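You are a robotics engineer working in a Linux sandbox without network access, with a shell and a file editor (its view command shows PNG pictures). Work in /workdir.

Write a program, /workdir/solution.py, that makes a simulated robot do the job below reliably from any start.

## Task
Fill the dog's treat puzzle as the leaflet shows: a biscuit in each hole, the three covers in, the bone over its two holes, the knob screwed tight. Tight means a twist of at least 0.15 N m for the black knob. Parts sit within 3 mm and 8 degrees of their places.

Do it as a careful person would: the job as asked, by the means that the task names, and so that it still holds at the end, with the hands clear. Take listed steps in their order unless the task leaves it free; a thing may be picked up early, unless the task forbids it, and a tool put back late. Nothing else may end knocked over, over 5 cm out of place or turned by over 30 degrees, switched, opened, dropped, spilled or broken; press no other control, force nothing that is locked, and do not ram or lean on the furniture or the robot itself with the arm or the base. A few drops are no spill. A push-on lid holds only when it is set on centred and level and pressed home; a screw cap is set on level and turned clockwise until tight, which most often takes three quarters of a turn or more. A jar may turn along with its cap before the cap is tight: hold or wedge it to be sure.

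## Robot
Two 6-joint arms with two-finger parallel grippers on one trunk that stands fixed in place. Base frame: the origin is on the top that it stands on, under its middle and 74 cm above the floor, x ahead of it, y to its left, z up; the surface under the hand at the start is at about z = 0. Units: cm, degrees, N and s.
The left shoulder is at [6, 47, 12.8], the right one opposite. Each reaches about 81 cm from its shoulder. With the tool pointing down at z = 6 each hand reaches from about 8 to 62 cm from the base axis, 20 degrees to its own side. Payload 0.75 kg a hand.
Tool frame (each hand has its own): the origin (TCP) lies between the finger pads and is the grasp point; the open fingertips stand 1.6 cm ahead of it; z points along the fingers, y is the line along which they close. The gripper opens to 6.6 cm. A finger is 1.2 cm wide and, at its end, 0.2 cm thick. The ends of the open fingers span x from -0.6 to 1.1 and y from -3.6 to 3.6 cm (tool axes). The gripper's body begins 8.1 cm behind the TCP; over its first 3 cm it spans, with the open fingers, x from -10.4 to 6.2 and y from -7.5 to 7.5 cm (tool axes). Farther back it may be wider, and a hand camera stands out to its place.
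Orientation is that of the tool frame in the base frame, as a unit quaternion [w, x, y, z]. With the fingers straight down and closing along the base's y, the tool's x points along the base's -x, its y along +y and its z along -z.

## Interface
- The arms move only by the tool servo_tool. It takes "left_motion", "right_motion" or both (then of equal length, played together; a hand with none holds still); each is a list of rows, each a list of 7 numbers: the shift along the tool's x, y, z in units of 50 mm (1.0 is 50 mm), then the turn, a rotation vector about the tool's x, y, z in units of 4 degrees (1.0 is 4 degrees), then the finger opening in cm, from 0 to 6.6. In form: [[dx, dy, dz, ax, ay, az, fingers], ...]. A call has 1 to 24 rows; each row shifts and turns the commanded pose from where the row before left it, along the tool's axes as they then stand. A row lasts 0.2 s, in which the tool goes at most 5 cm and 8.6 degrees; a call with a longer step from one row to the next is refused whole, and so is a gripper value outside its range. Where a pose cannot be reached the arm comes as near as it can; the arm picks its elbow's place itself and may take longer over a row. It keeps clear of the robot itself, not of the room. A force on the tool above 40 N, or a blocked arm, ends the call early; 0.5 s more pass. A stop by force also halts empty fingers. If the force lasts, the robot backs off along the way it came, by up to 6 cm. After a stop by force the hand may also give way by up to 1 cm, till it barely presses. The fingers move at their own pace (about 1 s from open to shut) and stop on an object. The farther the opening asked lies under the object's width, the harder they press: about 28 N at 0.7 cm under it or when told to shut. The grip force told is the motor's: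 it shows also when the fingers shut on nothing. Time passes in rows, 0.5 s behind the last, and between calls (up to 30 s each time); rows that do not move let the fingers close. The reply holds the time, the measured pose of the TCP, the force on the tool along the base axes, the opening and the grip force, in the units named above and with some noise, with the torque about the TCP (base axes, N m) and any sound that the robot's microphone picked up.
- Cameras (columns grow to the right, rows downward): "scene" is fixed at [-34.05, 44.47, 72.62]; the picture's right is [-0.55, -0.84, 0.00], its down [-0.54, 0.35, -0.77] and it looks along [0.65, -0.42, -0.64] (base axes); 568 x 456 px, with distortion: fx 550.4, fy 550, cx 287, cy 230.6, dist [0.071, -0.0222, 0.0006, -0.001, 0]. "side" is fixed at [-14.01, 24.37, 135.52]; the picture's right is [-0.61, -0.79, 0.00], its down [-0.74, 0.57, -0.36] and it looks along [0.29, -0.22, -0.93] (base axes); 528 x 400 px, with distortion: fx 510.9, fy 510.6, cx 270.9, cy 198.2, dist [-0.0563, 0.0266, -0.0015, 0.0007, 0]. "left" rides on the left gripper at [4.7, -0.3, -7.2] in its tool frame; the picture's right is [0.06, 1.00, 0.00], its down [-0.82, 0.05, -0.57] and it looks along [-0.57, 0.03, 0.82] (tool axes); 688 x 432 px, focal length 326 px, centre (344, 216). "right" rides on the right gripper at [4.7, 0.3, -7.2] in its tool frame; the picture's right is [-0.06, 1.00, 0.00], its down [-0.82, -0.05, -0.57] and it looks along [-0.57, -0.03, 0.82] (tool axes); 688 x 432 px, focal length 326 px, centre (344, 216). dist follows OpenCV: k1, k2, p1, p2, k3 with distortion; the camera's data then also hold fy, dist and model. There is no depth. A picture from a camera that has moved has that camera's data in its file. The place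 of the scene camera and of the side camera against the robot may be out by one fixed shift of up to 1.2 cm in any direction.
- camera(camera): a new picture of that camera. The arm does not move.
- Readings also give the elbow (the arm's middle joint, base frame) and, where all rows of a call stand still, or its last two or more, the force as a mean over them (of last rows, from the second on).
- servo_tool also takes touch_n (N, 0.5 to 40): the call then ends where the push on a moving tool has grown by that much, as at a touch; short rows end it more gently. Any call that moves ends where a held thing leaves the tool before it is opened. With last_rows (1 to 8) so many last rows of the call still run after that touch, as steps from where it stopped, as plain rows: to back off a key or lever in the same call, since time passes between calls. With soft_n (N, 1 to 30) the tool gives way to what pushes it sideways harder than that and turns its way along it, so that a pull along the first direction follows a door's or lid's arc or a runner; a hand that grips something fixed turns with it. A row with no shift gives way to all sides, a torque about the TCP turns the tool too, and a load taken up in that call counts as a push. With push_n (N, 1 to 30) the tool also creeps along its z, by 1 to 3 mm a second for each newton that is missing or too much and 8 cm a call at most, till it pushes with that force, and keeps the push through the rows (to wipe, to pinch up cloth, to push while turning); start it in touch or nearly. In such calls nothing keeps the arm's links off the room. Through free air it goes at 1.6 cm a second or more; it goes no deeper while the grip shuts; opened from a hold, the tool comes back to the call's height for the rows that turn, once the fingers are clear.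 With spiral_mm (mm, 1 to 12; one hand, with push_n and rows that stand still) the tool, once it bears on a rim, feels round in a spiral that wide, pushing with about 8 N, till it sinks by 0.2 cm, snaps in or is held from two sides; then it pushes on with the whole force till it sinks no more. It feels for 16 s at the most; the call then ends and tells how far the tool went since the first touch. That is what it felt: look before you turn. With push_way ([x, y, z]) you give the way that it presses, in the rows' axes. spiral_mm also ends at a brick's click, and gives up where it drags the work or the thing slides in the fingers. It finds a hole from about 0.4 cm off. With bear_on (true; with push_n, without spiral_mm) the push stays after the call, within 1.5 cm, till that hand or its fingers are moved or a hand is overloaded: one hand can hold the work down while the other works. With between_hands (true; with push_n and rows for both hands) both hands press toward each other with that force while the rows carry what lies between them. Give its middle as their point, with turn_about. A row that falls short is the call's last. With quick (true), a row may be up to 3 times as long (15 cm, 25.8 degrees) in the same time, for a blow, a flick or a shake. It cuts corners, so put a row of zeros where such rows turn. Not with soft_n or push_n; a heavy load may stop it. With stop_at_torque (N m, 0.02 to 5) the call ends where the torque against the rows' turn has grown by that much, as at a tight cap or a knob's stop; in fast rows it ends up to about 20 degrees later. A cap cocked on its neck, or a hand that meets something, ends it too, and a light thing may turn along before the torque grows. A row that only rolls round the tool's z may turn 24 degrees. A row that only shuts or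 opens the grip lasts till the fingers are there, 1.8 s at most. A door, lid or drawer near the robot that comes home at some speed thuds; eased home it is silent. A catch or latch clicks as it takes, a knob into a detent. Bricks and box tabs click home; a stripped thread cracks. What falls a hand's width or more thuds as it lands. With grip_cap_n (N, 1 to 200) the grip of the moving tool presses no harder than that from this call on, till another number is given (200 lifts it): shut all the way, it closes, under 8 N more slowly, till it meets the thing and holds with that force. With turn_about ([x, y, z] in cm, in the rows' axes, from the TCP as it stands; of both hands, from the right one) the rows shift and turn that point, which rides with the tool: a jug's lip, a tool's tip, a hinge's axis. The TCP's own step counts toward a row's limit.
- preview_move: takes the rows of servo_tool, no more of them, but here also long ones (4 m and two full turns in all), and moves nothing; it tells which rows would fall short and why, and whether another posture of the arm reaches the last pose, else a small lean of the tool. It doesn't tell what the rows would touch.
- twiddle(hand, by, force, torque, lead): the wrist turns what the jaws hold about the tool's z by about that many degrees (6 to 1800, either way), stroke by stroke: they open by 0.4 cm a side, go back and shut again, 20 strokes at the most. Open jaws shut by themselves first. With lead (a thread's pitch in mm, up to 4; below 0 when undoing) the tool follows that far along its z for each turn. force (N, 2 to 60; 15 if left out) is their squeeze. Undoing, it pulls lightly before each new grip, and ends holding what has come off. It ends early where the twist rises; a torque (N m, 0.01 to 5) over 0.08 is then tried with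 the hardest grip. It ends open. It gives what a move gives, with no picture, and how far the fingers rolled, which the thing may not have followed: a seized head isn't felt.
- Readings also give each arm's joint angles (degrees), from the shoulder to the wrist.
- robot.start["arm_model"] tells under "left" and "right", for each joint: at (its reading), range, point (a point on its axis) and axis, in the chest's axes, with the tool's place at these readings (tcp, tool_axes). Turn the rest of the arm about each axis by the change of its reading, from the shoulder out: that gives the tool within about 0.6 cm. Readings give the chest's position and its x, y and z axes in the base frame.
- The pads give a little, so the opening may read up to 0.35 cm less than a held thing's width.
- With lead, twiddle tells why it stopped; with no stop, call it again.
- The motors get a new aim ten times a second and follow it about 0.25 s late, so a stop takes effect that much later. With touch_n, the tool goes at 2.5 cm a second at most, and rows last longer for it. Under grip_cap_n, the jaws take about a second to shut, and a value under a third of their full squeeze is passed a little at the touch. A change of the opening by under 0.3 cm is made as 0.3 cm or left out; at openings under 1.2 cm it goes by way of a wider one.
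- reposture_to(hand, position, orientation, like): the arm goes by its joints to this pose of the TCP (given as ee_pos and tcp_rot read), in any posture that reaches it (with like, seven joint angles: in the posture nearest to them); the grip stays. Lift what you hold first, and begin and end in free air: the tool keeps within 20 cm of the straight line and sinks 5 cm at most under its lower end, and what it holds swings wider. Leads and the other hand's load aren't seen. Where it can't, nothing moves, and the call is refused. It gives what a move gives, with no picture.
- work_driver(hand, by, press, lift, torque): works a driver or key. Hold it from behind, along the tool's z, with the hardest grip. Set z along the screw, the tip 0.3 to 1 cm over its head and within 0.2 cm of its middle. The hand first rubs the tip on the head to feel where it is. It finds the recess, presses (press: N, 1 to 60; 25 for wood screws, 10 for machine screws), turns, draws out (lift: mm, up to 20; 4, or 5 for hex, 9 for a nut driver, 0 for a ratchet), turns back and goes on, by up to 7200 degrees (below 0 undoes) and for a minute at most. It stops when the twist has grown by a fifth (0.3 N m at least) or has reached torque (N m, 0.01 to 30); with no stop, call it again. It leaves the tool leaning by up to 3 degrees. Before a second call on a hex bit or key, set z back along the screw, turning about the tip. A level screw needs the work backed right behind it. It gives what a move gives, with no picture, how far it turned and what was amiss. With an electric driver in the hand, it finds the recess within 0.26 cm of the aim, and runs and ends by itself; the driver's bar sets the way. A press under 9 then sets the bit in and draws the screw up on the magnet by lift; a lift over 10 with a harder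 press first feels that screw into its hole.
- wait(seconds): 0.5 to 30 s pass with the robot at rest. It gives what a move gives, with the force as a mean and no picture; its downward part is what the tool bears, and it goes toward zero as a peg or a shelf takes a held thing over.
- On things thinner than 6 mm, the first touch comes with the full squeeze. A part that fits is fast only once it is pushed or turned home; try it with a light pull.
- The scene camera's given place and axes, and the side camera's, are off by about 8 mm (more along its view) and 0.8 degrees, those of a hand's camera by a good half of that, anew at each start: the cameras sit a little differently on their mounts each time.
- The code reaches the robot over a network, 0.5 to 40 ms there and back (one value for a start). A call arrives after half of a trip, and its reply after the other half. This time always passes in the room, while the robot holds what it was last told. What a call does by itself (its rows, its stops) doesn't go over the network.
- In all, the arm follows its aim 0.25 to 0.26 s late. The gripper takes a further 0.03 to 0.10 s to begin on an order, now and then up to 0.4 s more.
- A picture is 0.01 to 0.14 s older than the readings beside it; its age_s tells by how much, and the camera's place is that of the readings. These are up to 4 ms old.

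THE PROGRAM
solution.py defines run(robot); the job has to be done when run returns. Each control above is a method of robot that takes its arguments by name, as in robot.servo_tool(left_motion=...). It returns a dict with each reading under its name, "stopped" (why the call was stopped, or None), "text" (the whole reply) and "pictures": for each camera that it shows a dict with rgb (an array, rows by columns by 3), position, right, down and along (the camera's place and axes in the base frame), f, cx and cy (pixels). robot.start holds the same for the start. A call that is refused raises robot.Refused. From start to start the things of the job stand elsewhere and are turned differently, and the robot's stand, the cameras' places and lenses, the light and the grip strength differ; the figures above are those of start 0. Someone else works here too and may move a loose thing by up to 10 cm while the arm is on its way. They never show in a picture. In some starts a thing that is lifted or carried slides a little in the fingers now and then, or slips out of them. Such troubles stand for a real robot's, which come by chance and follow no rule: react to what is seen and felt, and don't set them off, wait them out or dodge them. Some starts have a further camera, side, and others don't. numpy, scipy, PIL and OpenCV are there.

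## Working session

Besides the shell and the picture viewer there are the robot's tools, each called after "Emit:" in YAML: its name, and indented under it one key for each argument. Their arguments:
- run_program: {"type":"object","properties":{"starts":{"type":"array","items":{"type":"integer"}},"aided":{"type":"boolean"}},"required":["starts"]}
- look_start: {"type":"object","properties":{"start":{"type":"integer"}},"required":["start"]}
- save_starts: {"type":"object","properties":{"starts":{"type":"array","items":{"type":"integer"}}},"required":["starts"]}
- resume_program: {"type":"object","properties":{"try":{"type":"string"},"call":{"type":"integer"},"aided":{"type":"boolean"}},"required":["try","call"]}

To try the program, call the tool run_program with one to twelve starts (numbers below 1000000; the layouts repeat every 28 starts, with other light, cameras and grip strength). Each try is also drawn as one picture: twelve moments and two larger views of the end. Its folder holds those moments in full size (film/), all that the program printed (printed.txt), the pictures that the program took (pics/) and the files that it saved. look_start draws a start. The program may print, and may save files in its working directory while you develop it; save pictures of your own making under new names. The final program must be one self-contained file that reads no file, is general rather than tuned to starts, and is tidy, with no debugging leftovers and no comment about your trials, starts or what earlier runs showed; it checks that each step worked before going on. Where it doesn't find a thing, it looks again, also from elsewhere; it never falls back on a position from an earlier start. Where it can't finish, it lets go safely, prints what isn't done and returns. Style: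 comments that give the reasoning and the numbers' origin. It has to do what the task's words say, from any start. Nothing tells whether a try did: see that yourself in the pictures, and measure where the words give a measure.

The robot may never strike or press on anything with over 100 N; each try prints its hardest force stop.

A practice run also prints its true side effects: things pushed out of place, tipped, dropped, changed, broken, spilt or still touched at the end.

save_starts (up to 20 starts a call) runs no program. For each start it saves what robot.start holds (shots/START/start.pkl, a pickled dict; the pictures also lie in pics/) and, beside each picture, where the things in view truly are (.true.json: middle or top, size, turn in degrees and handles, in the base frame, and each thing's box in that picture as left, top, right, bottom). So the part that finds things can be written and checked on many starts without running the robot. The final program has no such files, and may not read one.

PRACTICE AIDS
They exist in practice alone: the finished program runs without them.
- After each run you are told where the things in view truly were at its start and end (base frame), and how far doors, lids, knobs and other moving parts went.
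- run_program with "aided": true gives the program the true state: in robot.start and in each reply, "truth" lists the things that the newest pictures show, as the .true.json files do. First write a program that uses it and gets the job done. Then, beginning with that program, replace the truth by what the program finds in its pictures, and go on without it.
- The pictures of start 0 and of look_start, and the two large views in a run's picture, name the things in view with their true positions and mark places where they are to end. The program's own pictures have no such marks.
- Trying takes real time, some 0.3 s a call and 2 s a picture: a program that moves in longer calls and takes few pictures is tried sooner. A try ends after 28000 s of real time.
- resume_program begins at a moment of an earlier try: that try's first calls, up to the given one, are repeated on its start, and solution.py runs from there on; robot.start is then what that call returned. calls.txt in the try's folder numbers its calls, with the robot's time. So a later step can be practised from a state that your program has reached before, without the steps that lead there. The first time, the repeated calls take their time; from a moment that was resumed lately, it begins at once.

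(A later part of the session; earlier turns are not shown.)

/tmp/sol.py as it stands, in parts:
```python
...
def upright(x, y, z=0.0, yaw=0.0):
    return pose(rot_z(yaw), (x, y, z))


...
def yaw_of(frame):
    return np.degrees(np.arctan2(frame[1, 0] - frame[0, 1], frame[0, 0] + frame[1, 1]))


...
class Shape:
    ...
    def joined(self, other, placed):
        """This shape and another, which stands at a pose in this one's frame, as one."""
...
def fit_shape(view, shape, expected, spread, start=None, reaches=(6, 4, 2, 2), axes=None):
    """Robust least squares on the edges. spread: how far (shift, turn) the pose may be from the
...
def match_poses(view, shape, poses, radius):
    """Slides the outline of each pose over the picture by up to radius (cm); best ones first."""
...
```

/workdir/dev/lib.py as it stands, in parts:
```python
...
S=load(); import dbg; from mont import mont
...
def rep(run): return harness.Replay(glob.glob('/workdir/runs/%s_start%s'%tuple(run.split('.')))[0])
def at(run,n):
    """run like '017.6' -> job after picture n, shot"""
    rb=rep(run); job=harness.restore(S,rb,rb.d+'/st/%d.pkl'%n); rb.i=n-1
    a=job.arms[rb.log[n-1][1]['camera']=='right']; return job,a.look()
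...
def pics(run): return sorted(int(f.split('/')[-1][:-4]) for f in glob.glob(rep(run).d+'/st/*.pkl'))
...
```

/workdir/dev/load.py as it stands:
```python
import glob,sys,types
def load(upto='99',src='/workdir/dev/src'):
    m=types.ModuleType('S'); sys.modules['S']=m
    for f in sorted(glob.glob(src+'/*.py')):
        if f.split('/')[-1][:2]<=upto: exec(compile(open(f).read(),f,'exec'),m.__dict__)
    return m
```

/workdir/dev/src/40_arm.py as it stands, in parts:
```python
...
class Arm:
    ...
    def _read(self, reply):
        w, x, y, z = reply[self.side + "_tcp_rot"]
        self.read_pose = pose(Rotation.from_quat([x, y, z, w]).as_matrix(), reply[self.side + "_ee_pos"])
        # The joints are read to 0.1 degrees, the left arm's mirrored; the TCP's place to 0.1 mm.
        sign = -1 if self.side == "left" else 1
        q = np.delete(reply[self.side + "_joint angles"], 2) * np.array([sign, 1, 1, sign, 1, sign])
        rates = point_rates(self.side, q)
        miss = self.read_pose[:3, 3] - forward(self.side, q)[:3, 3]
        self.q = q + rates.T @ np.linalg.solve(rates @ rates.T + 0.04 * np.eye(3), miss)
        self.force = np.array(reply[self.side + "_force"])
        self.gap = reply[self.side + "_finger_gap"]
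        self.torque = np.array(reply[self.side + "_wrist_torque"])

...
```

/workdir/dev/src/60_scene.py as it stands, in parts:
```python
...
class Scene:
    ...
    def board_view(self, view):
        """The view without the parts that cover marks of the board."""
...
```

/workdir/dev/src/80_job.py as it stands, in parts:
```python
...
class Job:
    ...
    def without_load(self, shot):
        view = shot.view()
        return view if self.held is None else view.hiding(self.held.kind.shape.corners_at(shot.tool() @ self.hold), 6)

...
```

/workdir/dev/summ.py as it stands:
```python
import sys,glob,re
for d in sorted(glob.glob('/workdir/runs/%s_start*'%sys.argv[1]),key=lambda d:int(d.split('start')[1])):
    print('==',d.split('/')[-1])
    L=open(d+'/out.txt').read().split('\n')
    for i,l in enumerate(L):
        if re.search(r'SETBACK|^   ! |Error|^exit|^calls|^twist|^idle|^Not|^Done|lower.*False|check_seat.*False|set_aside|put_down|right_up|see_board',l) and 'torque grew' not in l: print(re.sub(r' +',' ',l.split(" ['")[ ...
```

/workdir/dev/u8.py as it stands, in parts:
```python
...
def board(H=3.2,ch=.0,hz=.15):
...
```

Emit:
run_program:
  starts: [4,5,6,9,11,12,14,16,17,21,25,26]
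  aided: true

```text
start 4: the program ran to its end; ended at 614 s after 389 calls; force stops 0; side effects: none; picture: runs/021_start4/film.png
truly, at the start (base frame, cm): treat puzzle board middle [30.8, -15.1, 3.2], turned -13.0 degrees; round dog biscuit middle [17.1, 39.0, 0.8], turned -95.0 degrees; round dog biscuit middle [19.7, 13.7, 0.8], turned -31.0 degrees; round dog biscuit middle [29.4, 27.7, 0.8], turned -104.0 degrees; round dog biscuit middle [39.2, 34.3, 0.8], turned 58.0 degrees; round dog biscuit middle [8.5, 18.3, 0.8], turned 133.0 degrees; round cover middle [15.9, -33.4, 1.7], turned -91.0 degrees; square cover middle [20.1, -44.9, 1.7], turned -120.0 degrees; triangle cover middle [24.9, -33.2, 1.7], turned 71.0 degrees; wooden bone middle [33.3, 13.6, 0.8], turned -42.0 degrees; black knob middle [35.2, -31.7, 1.1], turned -66.0 degrees; leaflet middle [60.7, -13.9, 13.3], turned -96.0 degrees
truly, at the end (base frame, cm): treat puzzle board middle [30.8, -15.1, 3.2], turned -13.0 degrees; round dog biscuit middle [17.1, 39.0, 0.8], turned -95.0 degrees; round dog biscuit middle [20.8, -17.3, 1.8], turned -45.0 degrees; round dog biscuit middle [38.6, -22.1, 1.8], turned 161.0 degrees; round dog biscuit middle [27.2, -9.3, 1.8], turned 14.0 degrees; round dog biscuit middle [29.6, -19.3, 1.8], turned 94.0 degrees; round cover middle [15.9, -33.4, 1.7], turned -91.0 degrees; square cover middle [20.1, -44.9, 1.7], turned -120.0 degrees; triangle cover middle [24.9, -33.2, 1.7], turned 71.0 degrees; wooden bone middle [33.3, 13.6, 0.8], turned -42.0 degrees; black knob middle [35.2, -31.7, 1.1], turned -66.0 degrees; leaflet middle [60.7, -13.9, 13.3], turned -96.0 degrees

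start 5: the program ran to its end; ended at 639 s after 440 calls; force stops 0; side effects: none; picture: runs/021_start5/film.png
truly, at the start (base frame, cm): treat puzzle board middle [28.8, 1.7, 3.2], turned -92.0 degrees; round dog biscuit middle [10.4, 18.6, 0.8], turned 162.0 degrees; round dog biscuit middle [45.8, 8.3, 0.8], turned -141.0 degrees; round dog biscuit middle [24.5, 31.7, 0.8], turned -36.0 degrees; round dog biscuit middle [27.9, 20.9, 0.8], turned -161.0 degrees; round dog biscuit middle [19.9, 35.1, 0.8], turned -170.0 degrees; round cover middle [10.3, -27.2, 1.7], turned -102.0 degrees; square cover middle [43.4, -7.5, 1.7], turned 105.0 degrees; triangle cover middle [39.0, -35.7, 1.7], turned -42.0 degrees; wooden bone middle [41.1, 30.4, 0.8], turned -41.0 degrees; black knob middle [39.7, -21.4, 1.1], turned 164.0 degrees; leaflet middle [62.8, -0.7, 13.3], turned -92.0 degrees
truly, at the end (base frame, cm): treat puzzle board middle [28.1, 1.4, 3.2], turned -94.0 degrees; round dog biscuit middle [22.6, -7.3, 1.8], turned 165.0 degrees; round dog biscuit middle [24.4, 11.1, 1.8], turned -54.0 degrees; round dog biscuit middle [33.3, 5.9, 1.8], turned -164.0 degrees; round dog biscuit middle [23.8, 1.9, 1.8], turned 162.0 degrees; round cover middle [24.5, 10.9, 4.4], turned 129.0 degrees; square cover middle [23.9, 1.7, 4.4], turned 86.0 degrees; triangle cover middle [22.5, -7.0, 4.4], turned 26.0 degrees; wooden bone middle [33.0, 1.1, 4.3], turned -93.0 degrees; black knob middle [33.1, 1.1, 6.1], turned 102.0 degrees

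start 6: the program ran to its end; ended at 672 s after 450 calls; force stops 0; side effects: none; picture: runs/021_start6/film.png
truly, at the start (base frame, cm): treat puzzle board middle [30.6, 5.3, 3.2], turned -90.0 degrees; round dog biscuit middle [20.9, 23.0, 0.8], turned -57.0 degrees; round dog biscuit middle [29.0, 41.8, 0.8], turned 65.0 degrees; round dog biscuit middle [9.0, 10.9, 0.8], turned 151.0 degrees; round dog biscuit middle [45.4, 11.2, 0.8], turned -49.0 degrees; round dog biscuit middle [14.4, 11.9, 0.8], turned -121.0 degrees; round cover middle [16.2, -5.9, 1.7], turned -3.0 degrees; square cover middle [12.5, -29.7, 1.7], turned -144.0 degrees; triangle cover middle [3.9, -18.9, 1.7], turned -75.0 degrees; wooden bone middle [42.4, 37.1, 0.8], turned -111.0 degrees; black knob middle [42.5, -16.6, 1.1], turned -118.0 degrees; leaflet middle [62.1, -3.5, 13.3], turned -81.0 degrees
truly, at the end (base frame, cm): treat puzzle board middle [30.5, 5.4, 3.2], turned -90.0 degrees; round dog biscuit middle [26.5, 14.7, 1.8], turned -57.0 degrees; round dog biscuit middle [35.5, 0.7, 1.8], turned 29.0 degrees; round dog biscuit middle [26.5, 5.4, 1.8], turned 139.0 degrees; round dog biscuit middle [35.7, 10.2, 1.8], turned -16.0 degrees; round dog biscuit middle [25.8, -3.7, 1.8], turned -125.0 degrees; round cover middle [26.4, 14.7, 4.4], turned 26.0 degrees; square cover middle [26.2, 5.3, 4.4], turned 90.0 degrees; triangle cover middle [26.2, -3.8, 4.4], turned -90.0 degrees; wooden bone middle [35.6, 5.3, 4.3], turned 90.0 degrees; black knob middle [35.5, 5.4, 6.1], turned -124.0 degrees

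start 9: the program ran to its end; ended at 632 s after 454 calls; force stops 0; side effects: none; picture: runs/021_start9/film.png
truly, at the start (base frame, cm): treat puzzle board middle [32.2, 6.0, 3.2], turned -85.0 degrees; round dog biscuit middle [25.8, 29.7, 0.8], turned -10.0 degrees; round dog biscuit middle [22.9, 38.0, 0.8], turned 55.0 degrees; round dog biscuit middle [32.3, 30.0, 0.8], turned -18.0 degrees; round dog biscuit middle [46.3, -1.7, 0.8], turned -160.0 degrees; round dog biscuit middle [46.0, 32.8, 0.8], turned -2.0 degrees; round cover middle [43.1, -17.8, 1.7], turned -37.0 degrees; square cover middle [32.8, -15.8, 1.7], turned 116.0 degrees; triangle cover middle [19.2, -32.8, 1.7], turned 102.0 degrees; wooden bone middle [38.2, 31.6, 0.8], turned -89.0 degrees; black knob middle [25.5, -23.2, 1.1], turned 1.0 degrees; leaflet middle [63.0, -0.7, 13.3], turned -94.0 degrees
truly, at the end (base frame, cm): treat puzzle board middle [31.9, 6.5, 3.2], turned -83.0 degrees; round dog biscuit middle [28.4, -3.2, 1.8], turned -39.0 degrees; round dog biscuit middle [27.8, 6.0, 1.8], turned 18.0 degrees; round dog biscuit middle [26.5, 15.1, 1.8], turned -41.0 degrees; round dog biscuit middle [37.4, 2.2, 1.8], turned -133.0 degrees; round dog biscuit middle [36.2, 11.8, 1.8], turned -36.0 degrees; round cover middle [26.6, 15.1, 4.4], turned -2.0 degrees; square cover middle [27.8, 5.9, 4.4], turned 97.0 degrees; triangle cover middle [28.1, -3.7, 4.4], turned 157.0 degrees; wooden bone middle [36.8, 7.2, 4.3], turned -81.0 degrees; black knob middle [36.9, 7.2, 6.1], turned -17.0 degrees

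start 11: the program ran to its end; ended at 292 s after 217 calls; force stops 0; side effects: none; picture: runs/021_start11/film.png
truly, at the start (base frame, cm): treat puzzle board middle [28.2, -7.4, 3.2], turned -92.0 degrees; round dog biscuit middle [48.3, 1.2, 0.8], turned 29.0 degrees; round dog biscuit middle [19.1, 11.5, 0.8], turned 13.0 degrees; round dog biscuit middle [40.2, 16.8, 0.8], turned 67.0 degrees; round dog biscuit middle [16.8, 33.9, 0.8], turned 170.0 degrees; round dog biscuit middle [35.1, 16.7, 0.8], turned -129.0 degrees; round cover middle [44.9, -22.7, 1.7], turned -147.0 degrees; square cover middle [7.2, -15.8, 1.7], turned 133.0 degrees; triangle cover middle [25.7, -44.7, 1.7], turned 65.0 degrees; wooden bone middle [36.8, 29.1, 0.8], turned 10.0 degrees; black knob middle [33.3, -31.3, 1.1], turned 11.0 degrees; leaflet middle [62.3, -8.3, 13.3], turned -89.0 degrees
truly, at the end (base frame, cm): treat puzzle board middle [28.2, -7.5, 3.2], turned -92.0 degrees; round dog biscuit middle [22.9, -16.6, 1.8], turned 37.0 degrees; round dog biscuit middle [24.3, 1.9, 1.8], turned 17.0 degrees; round dog biscuit middle [33.2, -2.7, 1.8], turned 42.0 degrees; round dog biscuit middle [16.8, 33.9, 0.8], turned 170.0 degrees; round dog biscuit middle [23.9, -7.2, 1.8], turned -151.0 degrees; round cover middle [44.9, -22.7, 1.7], turned -147.0 degrees; square cover middle [7.2, -15.8, 1.7], turned 133.0 degrees; triangle cover middle [25.7, -44.7, 1.7], turned 65.0 degrees; wooden bone middle [36.8, 29.1, 0.8], turned 10.0 degrees; black knob middle [33.3, -31.3, 1.1], turned 11.0 degrees; leaflet middle [62.3, -8.3, 13.3], turned -89.0 degrees

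start 12: the program ran to its end; ended at 1073 s after 831 calls; force stops 0; side effects: none; picture: runs/021_start12/film.png
truly, at the start (base frame, cm): treat puzzle board middle [34.9, 6.6, 3.2], turned -96.0 degrees; round dog biscuit middle [8.2, 14.2, 0.8], turned -141.0 degrees; round dog biscuit middle [13.7, 19.1, 0.8], turned -125.0 degrees; round dog biscuit middle [35.6, 29.9, 0.8], turned 30.0 degrees; round dog biscuit middle [27.0, 26.7, 0.8], turned -63.0 degrees; round dog biscuit middle [10.3, 33.3, 0.8], turned -178.0 degrees; round cover middle [6.5, -10.3, 1.7], turned -77.0 degrees; square cover middle [34.2, -31.0, 1.7], turned 89.0 degrees; triangle cover middle [16.3, -6.9, 1.7], turned -92.0 degrees; wooden bone middle [39.1, 50.8, 0.8], turned 73.0 degrees; black knob middle [45.4, -25.4, 1.1], turned 55.0 degrees; leaflet middle [59.0, 6.3, 13.3], turned -88.0 degrees
truly, at the end (base frame, cm): treat puzzle board middle [34.6, 7.1, 3.2], turned -95.0 degrees; round dog biscuit middle [38.9, 2.0, 1.8], turned -101.0 degrees; round dog biscuit middle [40.0, 11.5, 1.8], turned -100.0 degrees; round dog biscuit middle [29.1, -1.6, 1.8], turned -8.0 degrees; round dog biscuit middle [30.3, 7.5, 1.8], turned -78.0 degrees; round dog biscuit middle [31.0, 16.8, 1.8], turned -151.0 degrees; round cover middle [31.2, 16.6, 4.4], turned -37.0 degrees; square cover middle [30.4, 7.4, 4.4], turned 85.0 degrees; triangle cover middle [29.5, -1.7, 4.4], turned -95.0 degrees; wooden bone middle [39.6, 6.7, 4.3], turned -99.0 degrees; black knob middle [21.8, 6.8, 1.1], turned 172.0 degrees; leaflet middle [59.0, 6.3, 13.3], turned -88.0 degrees

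start 14: the program ran to its end; ended at 832 s after 402 calls; force stops 0; side effects: none; picture: runs/021_start14/film.png
truly, at the start (base frame, cm): treat puzzle board middle [25.3, 12.3, 3.2], turned -92.0 degrees; round dog biscuit middle [18.2, 44.9, 0.8], turned -94.0 degrees; round dog biscuit middle [16.9, 39.7, 0.8], turned 126.0 degrees; round dog biscuit middle [6.0, 19.8, 0.8], turned -153.0 degrees; round dog biscuit middle [12.6, 32.4, 0.8], turned -23.0 degrees; round dog biscuit middle [21.5, 33.0, 0.8], turned -85.0 degrees; round cover middle [10.5, 13.1, 1.7], turned 176.0 degrees; square cover middle [24.4, -24.4, 1.7], turned 12.0 degrees; triangle cover middle [29.2, -13.7, 1.7], turned -51.0 degrees; wooden bone middle [24.8, 44.4, 0.8], turned -90.0 degrees; black knob middle [5.8, -25.3, 1.1], turned -6.0 degrees; leaflet middle [56.1, 13.4, 13.3], turned -88.0 degrees
truly, at the end (base frame, cm): treat puzzle board middle [25.3, 12.3, 3.2], turned -92.0 degrees; round dog biscuit middle [18.2, 44.9, 0.8], turned -94.0 degrees; round dog biscuit middle [30.5, 17.0, 1.8], turned 138.0 degrees; round dog biscuit middle [21.2, 12.5, 1.8], turned -132.0 degrees; round dog biscuit middle [21.6, 21.8, 1.8], turned -14.0 degrees; round dog biscuit middle [20.3, 3.3, 1.8], turned -107.0 degrees; round cover middle [10.5, 13.1, 1.7], turned 176.0 degrees; square cover middle [24.4, -24.4, 1.7], turned 12.0 degrees; triangle cover middle [29.2, -13.7, 1.7], turned -51.0 degrees; wooden bone middle [24.8, 44.4, 0.8], turned -90.0 degrees; black knob middle [5.8, -25.3, 1.1], turned -6.0 degrees; leaflet middle [56.1, 13.4, 13.3], turned -88.0 degrees

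start 16: the program ran to its end; ended at 270 s after 89 calls; force stops 0; side effects: none; picture: runs/021_start16/film.png
truly, at the start (base frame, cm): treat puzzle board middle [24.3, -4.3, 3.2], turned -91.0 degrees; round dog biscuit middle [25.3, 22.3, 0.8], turned 64.0 degrees; round dog biscuit middle [45.8, 27.3, 0.8], turned -91.0 degrees; round dog biscuit middle [10.8, -1.0, 0.8], turned 132.0 degrees; round dog biscuit middle [32.8, 19.9, 0.8], turned 26.0 degrees; round dog biscuit middle [17.9, 31.4, 0.8], turned -166.0 degrees; round cover middle [30.6, -36.9, 1.7], turned -6.0 degrees; square cover middle [3.8, -32.0, 1.7], turned 174.0 degrees; triangle cover middle [2.4, -11.4, 1.7], turned 104.0 degrees; wooden bone middle [5.3, 28.0, 0.8], turned 90.0 degrees; black knob middle [39.5, 2.0, 1.1], turned -172.0 degrees; leaflet middle [56.8, -0.3, 13.3], turned -86.0 degrees
truly, at the end (base frame, cm): treat puzzle board middle [24.3, -4.3, 3.2], turned -91.0 degrees; round dog biscuit middle [20.3, 4.9, 1.8], turned 45.0 degrees; round dog biscuit middle [45.8, 27.3, 0.8], turned -91.0 degrees; round dog biscuit middle [10.8, -1.0, 0.8], turned 132.0 degrees; round dog biscuit middle [32.8, 19.9, 0.8], turned 26.0 degrees; round dog biscuit middle [17.9, 31.4, 0.8], turned -166.0 degrees; round cover middle [30.6, -36.9, 1.7], turned -6.0 degrees; square cover middle [3.8, -32.0, 1.7], turned 174.0 degrees; triangle cover middle [2.4, -11.4, 1.7], turned 104.0 degrees; wooden bone middle [5.3, 28.0, 0.8], turned 90.0 degrees; black knob middle [39.5, 2.0, 1.1], turned -172.0 degrees

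start 17: the program ran to its end; ended at 868 s after 538 calls; force stops 0; side effects: none; picture: runs/021_start17/film.png
truly, at the start (base frame, cm): treat puzzle board middle [28.3, 5.4, 3.2], turned 1.0 degrees; round dog biscuit middle [51.5, 34.0, 0.8], turned -86.0 degrees; round dog biscuit middle [9.0, 24.0, 0.8], turned -180.0 degrees; round dog biscuit middle [44.0, 31.0, 0.8], turned 50.0 degrees; round dog biscuit middle [20.3, 28.4, 0.8], turned 98.0 degrees; round dog biscuit middle [39.4, 39.5, 0.8], turned 165.0 degrees; round cover middle [35.7, -19.3, 1.7], turned -77.0 degrees; square cover middle [33.2, -38.4, 1.7], turned -54.0 degrees; triangle cover middle [17.8, -18.8, 1.7], turned 114.0 degrees; wooden bone middle [35.9, 27.6, 0.8], turned -100.0 degrees; black knob middle [49.9, -30.7, 1.1], turned 32.0 degrees; leaflet middle [58.6, 2.8, 13.3], turned -99.0 degrees
truly, at the end (base frame, cm): treat puzzle board middle [28.1, 5.6, 3.2], turned 2.0 degrees; round dog biscuit middle [19.0, 1.1, 1.8], turned -162.0 degrees; round dog biscuit middle [28.2, 1.6, 1.8], turned -168.0 degrees; round dog biscuit middle [32.7, 10.9, 1.8], turned 13.0 degrees; round dog biscuit middle [37.3, 1.4, 1.8], turned 90.0 degrees; round dog biscuit middle [23.3, 10.4, 1.8], turned 106.0 degrees; round cover middle [19.0, 1.1, 4.4], turned -35.0 degrees; square cover middle [28.2, 1.5, 4.4], turned 2.0 degrees; triangle cover middle [37.0, 0.9, 4.4], turned 123.0 degrees; wooden bone middle [27.9, 10.7, 4.3], turned 3.0 degrees; black knob middle [27.9, 10.6, 6.1], turned 63.0 degrees

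start 21: the program ran to its end; ended at 706 s after 450 calls; force stops 0; side effects: none; picture: runs/021_start21/film.png
truly, at the start (base frame, cm): treat puzzle board middle [22.3, -5.2, 3.2], turned 169.0 degrees; round dog biscuit middle [35.1, 11.1, 0.8], turned 110.0 degrees; round dog biscuit middle [41.9, 8.0, 0.8], turned -100.0 degrees; round dog biscuit middle [22.4, 13.3, 0.8], turned -109.0 degrees; round dog biscuit middle [41.3, 35.3, 0.8], turned -58.0 degrees; round dog biscuit middle [18.3, 32.6, 0.8], turned 140.0 degrees; round cover middle [28.9, -31.3, 1.7], turned 122.0 degrees; square cover middle [42.4, -36.5, 1.7], turned -146.0 degrees; triangle cover middle [25.2, -47.8, 1.7], turned 71.0 degrees; wooden bone middle [33.2, 23.9, 0.8], turned 39.0 degrees; black knob middle [12.6, -21.3, 1.1], turned 149.0 degrees; leaflet middle [59.1, -10.2, 13.3], turned -91.0 degrees
truly, at the end (base frame, cm): treat puzzle board middle [22.0, -5.9, 3.2], turned 167.0 degrees; round dog biscuit middle [13.9, 0.7, 1.8], turned -115.0 degrees; round dog biscuit middle [22.6, -1.9, 1.8], turned -108.0 degrees; round cover middle [31.8, -3.8, 4.4], turned 138.0 degrees; square cover middle [22.9, -1.8, 4.4], turned -103.0 degrees; triangle cover middle [13.9, 0.3, 4.4], turned 168.0 degrees; wooden bone middle [20.9, -10.7, 4.3], turned -12.0 degrees; black knob middle [20.9, -10.8, 6.1], turned 128.0 degrees; leaflet middle [59.1, -10.2, 13.3], turned -91.0 degrees

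start 25: the program ran to its end; ended at 682 s after 431 calls; force stops 0; side effects: none; picture: runs/021_start25/film.png
truly, at the start (base frame, cm): treat puzzle board middle [23.4, -10.4, 3.2], turned -87.0 degrees; round dog biscuit middle [43.1, -2.8, 0.8], turned 137.0 degrees; round dog biscuit middle [7.2, 4.1, 0.8], turned 90.0 degrees; round dog biscuit middle [6.8, -13.6, 0.8], turned 125.0 degrees; round dog biscuit middle [13.6, 18.1, 0.8], turned 87.0 degrees; round dog biscuit middle [20.8, 12.7, 0.8], turned -30.0 degrees; round cover middle [32.0, -33.6, 1.7], turned 145.0 degrees; square cover middle [39.0, -53.0, 1.7], turned 0.0 degrees; triangle cover middle [12.8, -34.6, 1.7], turned 32.0 degrees; wooden bone middle [34.1, 24.4, 0.8], turned 21.0 degrees; black knob middle [30.4, -43.6, 1.1], turned 172.0 degrees
truly, at the end (base frame, cm): treat puzzle board middle [23.3, -10.0, 3.2], turned -86.0 degrees; round dog biscuit middle [19.3, -19.4, 1.8], turned 120.0 degrees; round dog biscuit middle [28.7, -14.5, 1.8], turned 108.0 degrees; round dog biscuit middle [19.2, -10.2, 1.8], turned 157.0 degrees; round dog biscuit middle [28.0, -5.0, 1.8], turned 102.0 degrees; round dog biscuit middle [18.5, -1.1, 1.8], turned -42.0 degrees; round cover middle [18.6, -1.1, 4.4], turned -163.0 degrees; square cover middle [19.2, -10.2, 4.4], turned 94.0 degrees; triangle cover middle [19.0, -19.1, 4.4], turned 34.0 degrees; wooden bone middle [28.4, -9.6, 4.3], turned -87.0 degrees; black knob middle [28.3, -9.7, 6.1], turned 108.0 degrees; leaflet middle [57.3, -4.0, 13.3], turned -88.0 degrees

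start 26: the program ran to its end; ended at 987 s after 595 calls; force stops 0; side effects: none; picture: runs/021_start26/film.png
truly, at the start (base frame, cm): treat puzzle board middle [35.5, 6.6, 3.2], turned 98.0 degrees; round dog biscuit middle [18.9, 2.5, 0.8], turned -42.0 degrees; round dog biscuit middle [12.6, 34.2, 0.8], turned 111.0 degrees; round dog biscuit middle [18.4, 28.7, 0.8], turned -175.0 degrees; round dog biscuit middle [12.7, -1.7, 0.8], turned 155.0 degrees; round dog biscuit middle [34.9, 25.2, 0.8], turned 174.0 degrees; round cover middle [44.1, -19.6, 1.7], turned 38.0 degrees; square cover middle [33.9, -15.6, 1.7], turned -100.0 degrees; triangle cover middle [15.8, -27.5, 1.7], turned -56.0 degrees; wooden bone middle [34.0, 43.4, 0.8], turned -15.0 degrees; black knob middle [51.8, -20.4, 1.1], turned -28.0 degrees; leaflet middle [61.2, 10.9, 13.3], turned -89.0 degrees
truly, at the end (base frame, cm): treat puzzle board middle [35.4, 6.6, 3.2], turned 97.0 degrees; round dog biscuit middle [40.6, -2.1, 1.8], turned -76.0 degrees; round dog biscuit middle [31.2, 1.3, 1.8], turned 120.0 degrees; round dog biscuit middle [39.1, 16.2, 1.8], turned -167.0 degrees; round dog biscuit middle [29.9, 10.7, 1.8], turned 135.0 degrees; round dog biscuit middle [39.7, 7.1, 1.8], turned 161.0 degrees; round cover middle [40.7, -2.0, 4.4], turned 46.0 degrees; square cover middle [39.5, 7.1, 4.4], turned -83.0 degrees; triangle cover middle [39.3, 16.0, 4.4], turned -143.0 degrees; wooden bone middle [30.5, 6.0, 4.3], turned -84.0 degrees; black knob middle [30.4, 6.0, 6.1], turned -18.0 degrees; leaflet middle [61.2, 10.9, 13.3], turned -89.0 degrees
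```

```bash
cd /workdir/dev; sed -i 's/|^Not|^Done|/|^Not|^Done|^Giving|examine|find_lost|search|/; s/|right_up|see_board//' summ.py; python summ.py 021 | cut -c1-150 | awk '/^==/{n=0} {if(n++<14) print}'
```

```text
== 021_start4
#100 t168 put_down L [14.00 -1.00 0.00|-50.0 0.0]
#167 t244 search biscuit [ 30.98 -15.25 3.5 ]
 ! call 307 servo_tool None ["left hand out of reach, approached as far as the arm can: row 1 (row 1: the arm would meet the robot's body; short by 0.
#307 SETBACK in settle: the left arm was stopped: out of reach
 ! call 315 servo_tool None ["left hand out of reach, approached as far as the arm can: row 1 (row 1: the arm would meet the robot's body; short by 0.
#315 SETBACK in settle: the left arm was stopped: out of reach
 ! call 322 servo_tool None ["left hand out of reach, approached as far as the arm can: row 1 (row 1: the arm would meet the robot's body; short by 0.
#322 SETBACK in settle: the left arm was stopped: out of reach
 ! call 330 servo_tool None ["left hand out of reach, approached as far as the arm can: row 1 (row 1: the arm would meet the robot's body; short by 0.
#330 SETBACK in settle: the left arm was stopped: out of reach
 ! call 338 servo_tool None ["left hand out of reach, approached as far as the arm can: row 1 (row 1: the arm would meet the robot's body; short by 0.
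#338 SETBACK in settle: the left arm was stopped: out of reach
 ! call 346 servo_tool None ["left hand out of reach, approached as far as the arm can: row 2 (row 2: the arm would meet the robot's body; short by 0.
== 021_start5
Done: all parts sit in their places and the knob is tight.
calls 440 pics 84 wall 972 cpu 34
== 021_start6
#259 SETBACK in sight: the bone is not where it was
#261 t328 search bone [30.76 4.99 3.49]
#329 SETBACK in put_in: a pose is out of the right arm's reach
#329 t418 find_lost 
#329 t418 search knob [35.68 4.89 5.88]
#332 t428 examine knob [36.21 4.17 4.3 ] 0
Done: all parts sit in their places and the knob is tight.
calls 450 pics 88 wall 997 cpu 34
== 021_start9
#320 SETBACK in put_in: a pose is out of the right arm's reach
#320 t382 find_lost 
#320 t382 search knob [37.18 6.29 5.88]
#323 t391 examine knob [37.72 5.33 4.3 ] 0
#390 SETBACK in wind_back: a pose is out of the left arm's reach
Done: all parts sit in their places and the knob is tight.
calls 454 pics 83 wall 965 cpu 34
== 021_start11
 ! call 159 servo_tool None ["left hand out of reach, approached as far as the arm can: row 1 (row 1: the arm would meet the robot's body; short by 2.
#159 SETBACK in take: the left arm was stopped: out of reach
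 ! call 164 servo_tool None ["left hand out of reach, approached as far as the arm can: row 1 (row 1: the arm would meet the robot's body; short by 0.
#164 SETBACK in take: the left arm was stopped: out of reach
 ! call 169 servo_tool None ["left hand out of reach, approached as far as the arm can: row 1 (row 1: the arm would meet the robot's body; short by 0.
#169 SETBACK in take: the left arm was stopped: out of reach
 ! call 174 servo_tool None ["left hand out of reach, approached as far as the arm can: row 1 (row 1: the arm would meet the robot's body; short by 0.
#174 SETBACK in take: the left arm was stopped: out of reach
 ! call 179 servo_tool None ["left hand out of reach, approached as far as the arm can: row 1 (row 1: the arm would meet the robot's body; short by 0.
#179 SETBACK in take: the left arm was stopped: out of reach
 ! call 184 servo_tool None ["left hand out of reach, approached as far as the arm can: row 2 (row 2: the arm would meet the robot's body; short by 1.
#184 SETBACK in take: the left arm was stopped: out of reach
 ! call 189 servo_tool None ["left hand out of reach, approached as far as the arm can: row 1 (row 1: the arm would meet the robot's body; short by 0.
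== 021_start12
#247 t311 search bone [35.2 6.78 3.45]
#422 SETBACK in line_up: the board keeps moving
#423 t586 set_aside R
#423 t586 put_down R [10.00 1.00 0.00|130.0 0.0]
#465 SETBACK in line_up: the board keeps moving
#466 t647 set_aside L
#466 t647 put_down L [22.00 7.00 0.00|110.0 0.0]
#501 SETBACK in line_up: the board keeps moving
#502 t688 set_aside L
#502 t688 put_down L [22.00 7.00 0.00|110.0 0.0]
#536 SETBACK in line_up: the board keeps moving
#537 t729 set_aside L
#537 t729 put_down L [22.00 7.00 0.00|110.0 0.0]
== 021_start14
#68 SETBACK in sight: the biscuit is not where it was
#97 SETBACK in take: there is no room to grip the biscuit this way
#142 t208 find_lost 
#142 t208 search biscuit [17.93 45.01 -0.02]
#144 t239 examine biscuit [17.85 45.02 0.8 ] 0
#158 t274 examine biscuit [-13.33 21.41 0.8 ] 0
#164 t289 examine biscuit [-13.36 18.35 0.8 ] 0
#175 t324 examine biscuit [29.7 1.93 4.3 ] 0
#180 t336 examine biscuit [-12.7 76.39 0.8 ] 0
#183 t344 examine biscuit [-13.48 73.73 0.8 ] 0
#212 t406 examine biscuit [28.45 6.49 4.3 ] 0
#215 t415 examine biscuit [28.66 0.2 4.3 ] 0
#224 t430 examine biscuit [20.48 3.97 4.3 ] 0
== 021_start16
#44 SETBACK in sight: the biscuit is not where it was
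#67 check_seat _ biscuit under the round cover -> False 
#67 SETBACK in put_in: the biscuit under the round cover does not sit right
#67 t120 find_lost 
#67 t120 search biscuit [20.56 5.18 2.29]
#70 t123 examine biscuit [20.24 5.76 4.3 ] 0
#72 t125 find_lost 
#72 t125 search biscuit [20.55 5.27 1.82]
#74 t152 examine biscuit [20.23 5.77 4.3 ] 0
#76 t154 find_lost 
#76 t154 search biscuit [20.76 5.33 2.1 ]
#78 t182 examine biscuit [20.26 5.77 4.3 ] 0
#80 t184 find_lost 
== 021_start17
#107 SETBACK in line_up: a pose is out of the left arm's reach
#108 t168 set_aside L
#108 t168 put_down L [40.00 19.00 0.00|-10.0 0.0]
#226 t289 search square cover [28.15 5.33 3.49]
#432 SETBACK in put_in: a pose is out of the right arm's reach
#432 t639 find_lost 
#432 t639 search knob [28.2 10.37 5.88]
#436 t649 examine knob [28.47 9.28 4.3 ] 0
Done: all parts sit in their places and the knob is tight.
calls 538 pics 118 wall 1196 cpu 41
== 021_start21
#161 SETBACK in sight: the round cover is not where it was
#217 t285 search triangle cover [21.9 -5.17 3.42]
Done: all parts sit in their places and the knob is tight.
calls 450 pics 95 wall 1036 cpu 35
== 021_start25
#174 SETBACK in sight: the round cover is not where it was
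#176 t258 search round cover [ 22.64 -10.03 3.44]
#207 t298 search square cover [ 22.57 -10.1 3.47]
Done: all parts sit in their places and the knob is tight.
calls 431 pics 90 wall 1052 cpu 35
== 021_start26
#221 t277 search triangle cover [35.41 7.01 3.5 ]
#392 t642 put_down R [10.00 1.00 0.00|-120.0 0.0]
Done: all parts sit in their places and the knob is tight.
calls 595 pics 137 wall 1306 cpu 46
```

```bash
cd /workdir/dev; cat > z1.py <<'E'
from lib import *
for run in ('021.4','021.11','021.14'):
  rb=rep(run); k=0
  for n,(nm,kw,r) in enumerate(rb.log,1):
    if 'out of reach' in r['text']:
        k+=1
        if k>3: continue
        side='left' if 'left_motion' in kw else 'right'
        print(run,n,[l for l in r['text'].split('\n') if 'out of reach' in l][0][:400]); print('   ',r[side+'_ee_pos'],r[side+'_joint angles'],r[side+'_elbow'])
E
OMP_NUM_THREADS=1 python z1.py; grep -n "plan_fetch" ../runs/021_start4/out.txt | sed -n 6,9p;  grep -n "plan_fetch" ../runs/021_start11/out.txt | sed -n 4,6p; sed -n '/^#9[0-9] /p;/^#14[0-3] /p' ../runs/021_start14/out.txt | cut -c1-200
```

```text
021.4 307 left hand out of reach, approached as far as the arm can: row 1 (row 1: the arm would meet the robot's body; short by 0.3 cm and 0.0 degrees)
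    [16.81, 38.77, 4.29] [30.8, -28.9, 0.0, 155.3, 5.2, 57.7, 0.4] [-2.0, 51.71, 41.92]
021.4 315 left hand out of reach, approached as far as the arm can: row 1 (row 1: the arm would meet the robot's body; short by 0.4 cm and 0.0 degrees)
    [16.75, 38.84, 4.3] [30.9, -29.1, 0.0, 155.4, 5.0, 57.9, 1.0] [-2.01, 51.82, 41.92]
021.4 322 left hand out of reach, approached as far as the arm can: row 1 (row 1: the arm would meet the robot's body; short by 0.4 cm and 0.0 degrees)
    [16.48, 38.89, 4.63] [30.9, -30.3, 0.0, 155.3, 5.2, 59.2, 1.2] [-2.59, 52.09, 41.71]
021.11 159 left hand out of reach, approached as far as the arm can: row 1 (row 1: the arm would meet the robot's body; short by 2.0 cm and 2.0 degrees)
    [17.98, 38.29, 10.36] [8.3, -32.8, 0.0, 147.2, 20.8, 75.7, -124.0] [-5.09, 48.6, 41.19]
021.11 164 left hand out of reach, approached as far as the arm can: row 1 (row 1: the arm would meet the robot's body; short by 0.3 cm and 0.0 degrees)
    [18.41, 37.4, 8.95] [12.2, -27.7, 0.0, 147.0, 20.8, 72.1, -120.7] [-2.51, 48.79, 42.12]
021.11 169 left hand out of reach, approached as far as the arm can: row 1 (row 1: the arm would meet the robot's body; short by 0.4 cm and 0.0 degrees)
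    [18.32, 37.39, 9.05] [12.2, -28.0, 0.0, 147.1, 20.9, 72.3, -120.8] [-2.6, 48.9, 42.09]
187:#301   plan_fetch second biscuit under the bone -> (biscuit[17.97 39.79 -0.04|-0.0 0.0] move(9.6 left tilt 0 turn 20)[10.00 -1.00 0.00|0.0 0.0] False) cpu 0.6
194:#309   plan_fetch second biscuit under the bone -> (biscuit[18.09 39.14 0.01|-0.0 0.0] move(9.6 left tilt 0 turn 20)[10.00 -1.00 0.00|0.0 0.0] False) cpu 0.5
201:#317   plan_fetch second biscuit under the bone -> (biscuit[18.09 39.14 0.00|-0.0 0.0] move(9.6 left tilt 0 turn 20)[10.00 -1.00 0.00|0.0 0.0] False) cpu 0.6
208:#324   plan_fetch second biscuit under the bone -> (biscuit[18.09 39.18 -0.06|-0.0 0.0] move(9.6 left tilt 0 turn 20)[10.00 -1.00 0.00|0.0 0.0] False) cpu 0.5
96:#126   plan_fetch first biscuit under the bone -> (biscuit[40.13 16.62 -0.04|0.0 0.0] move(2.6 left tilt 8 turn 70)[33.14 -2.80 1.03|-92.4 0.1] True) cpu 0.4
117:#156   plan_fetch second biscuit under the bone -> (biscuit[16.49 34.16 -0.13|-0.0 0.0] move(9.5 left tilt 24 turn 150)[32.83 -12.58 1.10|-92.2 0.2] True) cpu 0.2
123:#161   plan_fetch second biscuit under the bone -> (biscuit[16.73 33.63 -0.10|-0.0 0.0] move(9.4 left tilt 24 turn 150)[32.83 -12.58 1.10|-92.2 0.2] True) cpu 0.2
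#90     lower L [20.94 12.46  2.36] -> True 2 calls miss [ 0.03  0.03 -0.04] F [ 0.  -2.1  3.1]
#90    insert L biscuit under the square cover _ -> True 
#91    fingers 2.90 -> None gap 2.85
#94     track_board _ -> True [25.13 12.30 3.49|-92.1 0.1]
#94     seat_miss _ biscuit under the square cover -> fit[-0.14 -0.01 -0.02|-0.0 3.7] s0.94 n60 
#94    check_seat _ biscuit under the square cover -> True 
#94   plan_fetch biscuit under the triangle cover -> (biscuit[16.75 39.86 -0.12|-0.0 0.0] move(6.3 left tilt -16 turn 80)[19.99 3.28 1.04|-92.1 0.1] True) cpu 0.3
#94 t153 take L biscuit[16.75 39.86 -0.12|-0.0 0.0] [0.34 -0.58 2.41|-60.0 164.0]
#97    new biscuit [13.99 37.15 -0.07|-0.0 0.0]
#97    sight L biscuit[16.75 39.86 -0.12|-0.0 0.0] 2.00 -> None 
#97 SETBACK in take: there is no room to grip the biscuit this way
#97   plan_fetch biscuit under the triangle cover -> (biscuit[13.99 37.15 -0.07|-0.0 0.0] move(4.5 left tilt -8 turn 70)[19.99 3.28 1.04|-92.1 0.1] True) cpu 0.4
#97 t157 take L biscuit[13.99 37.15 -0.07|-0.0 0.0] [0.32 -0.38 2.44|-50.0 172.0]
#99    sight L biscuit[13.99 37.15 -0.07|-0.0 0.0] 2.00 -> None 
#142     track_board _ -> True [25.05 12.40 3.49|-92.2 0.1]
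#142     seat_miss _ first biscuit under the bone -> fit[-0.07 -0.07 -0.12|0.0 1.3] s0.64 n41 
#142    check_seat _ first biscuit under the bone -> True 
#142   plan_fetch second biscuit under the bone -> (biscuit[17.93 45.01 -0.02|0.0 0.0] move(inf None tilt 0 turn 0)None True) cpu 26.2
#142 t208 find_lost 
#142 t208  search biscuit [17.93 45.01 -0.02]
```

```bash
cd /workdir/dev; sed -n '/^#4[0-2][0-9] /p' ../runs/021_start12/out.txt | cut -c1-190 | tail -32; sed -n '/^#6[0-9] /p;/^#7[0-5] /p' ../runs/021_start16/out.txt | cut -c1-190; tail -3 ../runs/021_start16/out.txt
```

```text
#402      track_board _ -> True [34.80 7.23 3.54|-94.4 0.1]
#404     measure_hold _ -> True hold [0.92 0.02 2.71] axis [-23.9    0.16 -52.08] at [40.22 6.95 7.63|25.2 0.8] [([39.9, 6.7, 8.7], 79.0, 1)]
#404     track_board _ -> False [34.80 7.23 3.54|-94.4 0.1]
#404 t554   see_board R
#407      track_board _ -> False [34.80 7.23 3.54|-94.4 0.1]
#409      track_board _ -> False [34.80 7.23 3.54|-94.4 0.1]
#412      track_board _ -> True [34.78 7.20 3.55|-94.4 0.1]
#414     measure_hold _ -> True hold [0.92 0.02 2.71] axis [-23.88   0.12 -52.09] at [40.21 6.97 7.53|25.3 0.8] [([39.8, 6.7, 8.6], 79.0, 0)]
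#414     track_board _ -> False [34.78 7.20 3.55|-94.4 0.1]
#414 t571   see_board R
#417      track_board _ -> False [34.78 7.20 3.55|-94.4 0.1]
#419      track_board _ -> False [34.78 7.20 3.55|-94.4 0.1]
#422      track_board _ -> True [34.82 7.20 3.53|-94.4 0.1]
#422 SETBACK in line_up: the board keeps moving
#423 t586 set_aside R
#423 t586  put_down R [10.00 1.00 0.00|130.0 0.0]
#426     measure_hold _ -> True hold [0.94 0.02 2.67] axis [-23.56   0.23 -52.23] at [10.45 1.62 7.94|130.0 0.2] [([10.2, 1.6, 9.1], -176.0, 1)]
#426     track_board _ -> False [34.82 7.20 3.53|-94.4 0.1]
#60     measure_hold _ -> True hold [ 0.25 -0.01  2.26] axis [ -0.21  -0.01 -57.3 ] at [20.65 5.34 4.19|-19.7 0.4] [([20.3, 5.0, 5.0], 44.0, 1)]
#60     track_board _ -> True [24.76 -3.93 3.48|-90.0 0.1]
#61     settle [20.55  5.27  2.88] 0.10 0.12 [ 0.25 -0.01  2.26] -> True 1 calls miss [ 0.04 -0.03  0.04]
#63     lower L [20.55  5.27  2.26] -> True 2 calls miss [-0.01  0.08 -0.03] F [-0.5  0.2  3.5]
#63    insert L biscuit under the round cover _ -> True 
#64    fingers 2.90 -> None gap 2.86
#67     track_board _ -> True [24.72 -3.92 3.49|-90.0 0.2]
#67     seat_miss _ biscuit under the round cover -> fit[0.00 0.00 0.00|0.0 0.0] s0.00 n0 
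#67    check_seat _ biscuit under the round cover -> False 
#67 SETBACK in put_in: the biscuit under the round cover does not sit right
#67 t120 find_lost 
#67 t120  search biscuit [20.56  5.18  2.29]
#70     track_board _ -> True [24.59 -3.92 3.50|-90.1 0.2]
#70 t123   examine biscuit [20.24  5.76  4.3 ] 0
#72      track_board _ -> True [24.70 -3.94 3.47|-90.0 0.1]
#72      seat_miss _ biscuit under the round cover -> fit[0.00 0.00 0.00|0.0 0.0] s0.00 n0 
#72      locate_fallen biscuit [20.25  5.7   4.3 ] -> [20.55 5.27 1.82|3.5 13.5] cpu 0.3
#72    new biscuit [20.55 5.27 1.82|3.5 13.5]
#72   plan_fetch biscuit under the round cover -> (biscuit[20.55 5.27 1.82|3.5 13.5] move(inf None tilt 0 turn 0)None True) cpu 25.4
#72 t125 find_lost 
#72 t125  search biscuit [20.55  5.27  1.82]
#74     track_board _ -> True [24.63 -3.91 3.48|-90.1 0.2]
#74 t152   examine biscuit [20.23  5.77  4.3 ] 0
biscuit under the round cover: no arm can bring the biscuit to its place
Giving up, as 12 attempts did not do it. Not done: biscuit under the round cover, biscuit under the square cover, biscuit under the triangle cover, first biscuit under the bone, second biscuit under the bone, round cover, square cover, triangle cover, bone, knob, screwing the knob tight, the last check.
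calls 89 pics 34 wall 481 cpu 147
```

```bash
cd /workdir/dev; OMP_NUM_THREADS=1 python lib.py 021.16:67,72 021.12:413,416
```

```text
Traceback (most recent call last):
  File "/workdir/dev/lib.py", line 21, in <module>
    ims=[over(a.split(':')[0],int(n)) for a in sys.argv[1:] for n in a.split(':')[1].split(',')]
         ~~~~^^^^^^^^^^^^^^^^^^^^^^^^
  File "/workdir/dev/lib.py", line 14, in over
    job,sh=at(run,n); v=sh.view(); sc=job.scene; items=[]
           ~~^^^^^^^
  File "/workdir/dev/lib.py", line 9, in at
    rb=rep(run); job=harness.restore(S,rb,rb.d+'/st/%d.pkl'%n); rb.i=n-1
                     ~~~~~~~~~~~~~~~^^^^^^^^^^^^^^^^^^^^^^^^^^
  File "/workdir/dev/harness.py", line 84, in restore
    return U(open(f,'rb')).load()
             ~~~~^^^^^^^^
FileNotFoundError: [Errno 2] No such file or directory: '/workdir/runs/021_start12/st/413.pkl'
```

```bash
cd /workdir/dev; OMP_NUM_THREADS=1 python lib.py 021.16:67,72 021.12:414,417
```

```text
(no output)
```

View /workdir/view/m1.png

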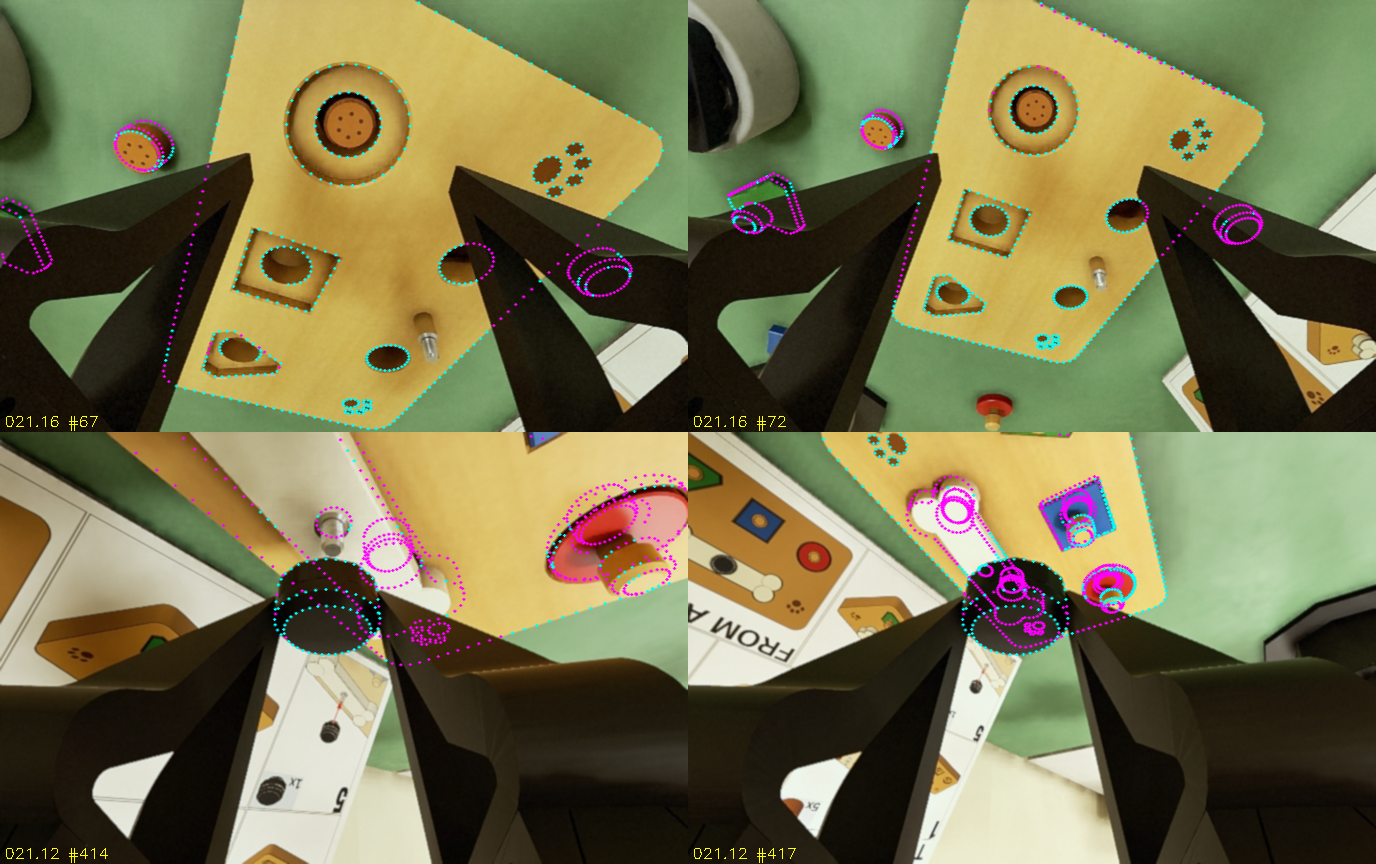

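```bash
cd /workdir/dev; cat > z2.py <<'E'
from lib import *
import re
def shape_of(sc):
    shape=S.BOARD
    for seat in sc.seats:
        if seat.kind is S.BONE and seat.filled: shape=shape.joined(S.BONE.shape,seat.local)
    return shape
def sd(fit):
    if fit.information is None: return None
    return np.sqrt(np.diag(np.linalg.inv(fit.information[np.ix_([0,1,5],[0,1,5])]+1e-6*np.eye(3))))
for s in (4,5,6,9,11,12,14,17,21,25,26):
    run='021.%d'%s; L=open(rep(run).d+'/out.txt').read().split('\n'); P=set(pics(run)); k=0
    for i,l in enumerate(L):
        m=re.match(r'#(\d+) +track_board _ -> False',l)
        if not m or int(m[1]) not in P or 'measure_hold' not in L[i-1] or 'put_down' in L[i-2]: continue
        k+=1
        if k>4 and s==12 and k%5: continue
        n=int(m[1]); job,sh=at(run,n); sc=job.scene; v=sc.board_view(job.without_load(sh)); shape=shape_of(sc)
        E=S.upright(*sc.board[:2,3],3.5,S.yaw_of(sc.board)); sp=[0.5, 0.5, 0.12, 0.3, 0.3, 1.5]
        f0=S.fit_shape(v,shape,E,sp,reaches=(10,6,4,2,2)); f1=S.fit_shape(v,shape,E,sp,reaches=(28,22,16,10,6,4,2,2))
        st=S.match_poses(v,shape,[E],1.2)
        print(run,n,job.held and job.held.kind.name,'| s%.2f n%d'%(f0.score,f0.count),sd(f0),'| s%.2f n%d'%(f1.score,f1.count),sd(f1),(f1.pose-E)[:3,3])
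E
OMP_NUM_THREADS=1 python z2.py
```

```text
021.6 287 bone | s0.66 n21 [0.03 0.02 0.33] | s0.77 n24 [0.03 0.02 0.33] [-0.05 -0.02  0.19]
021.12 386 knob | s0.40 n39 [0.04 0.02 0.3 ] | s0.49 n48 [0.02 0.01 0.19] [-0.21  0.5   0.03]
021.12 395 knob | s0.44 n45 [0.03 0.02 0.15] | s0.43 n44 [0.03 0.02 0.15] [0.13 0.05 0.03]
021.12 404 knob | s0.47 n45 [0.03 0.01 0.15] | s0.47 n45 [0.03 0.01 0.15] [0.12 0.05 0.05]
021.12 414 knob | s0.47 n45 [0.03 0.01 0.14] | s0.45 n42 [0.03 0.02 0.17] [0.09 0.1  0.07]
021.12 451 knob | s0.42 n37 [0.02 0.02 0.13] | s0.29 n24 [0.04 0.02 0.24] [-0.12 -0.    0.06]
021.12 491 knob | s0.40 n36 [0.03 0.02 0.13] | s0.68 n60 [0.02 0.01 0.11] [ 0.06  0.31 -0.05]
021.12 530 knob | s0.41 n37 [0.03 0.01 0.12] | s0.33 n26 [0.04 0.02 0.23] [-0.14 -0.07  0.04]
021.12 569 knob | s0.40 n34 [0.02 0.02 0.13] | s0.29 n23 [0.04 0.02 0.24] [-0.12 -0.09  0.03]
021.12 627 knob | s0.41 n36 [0.03 0.02 0.12] | s0.32 n26 [0.04 0.02 0.24] [-0.07  0.02  0.07]
021.12 668 knob | s0.40 n35 [0.03 0.02 0.15] | s0.25 n20 [0.04 0.02 0.29] [-0.15 -0.21 -0.04]
021.12 707 knob | s0.35 n30 [0.03 0.01 0.12] | s0.66 n58 [0.02 0.01 0.11] [ 0.08  0.3  -0.05]
021.12 747 knob | s0.37 n31 [0.03 0.02 0.15] | s0.28 n22 [0.04 0.02 0.24] [-0.13 -0.06  0.04]
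021.12 805 knob | s0.40 n35 [0.03 0.02 0.11] | s0.30 n24 [0.05 0.02 0.24] [-0.12 -0.    0.07]
```

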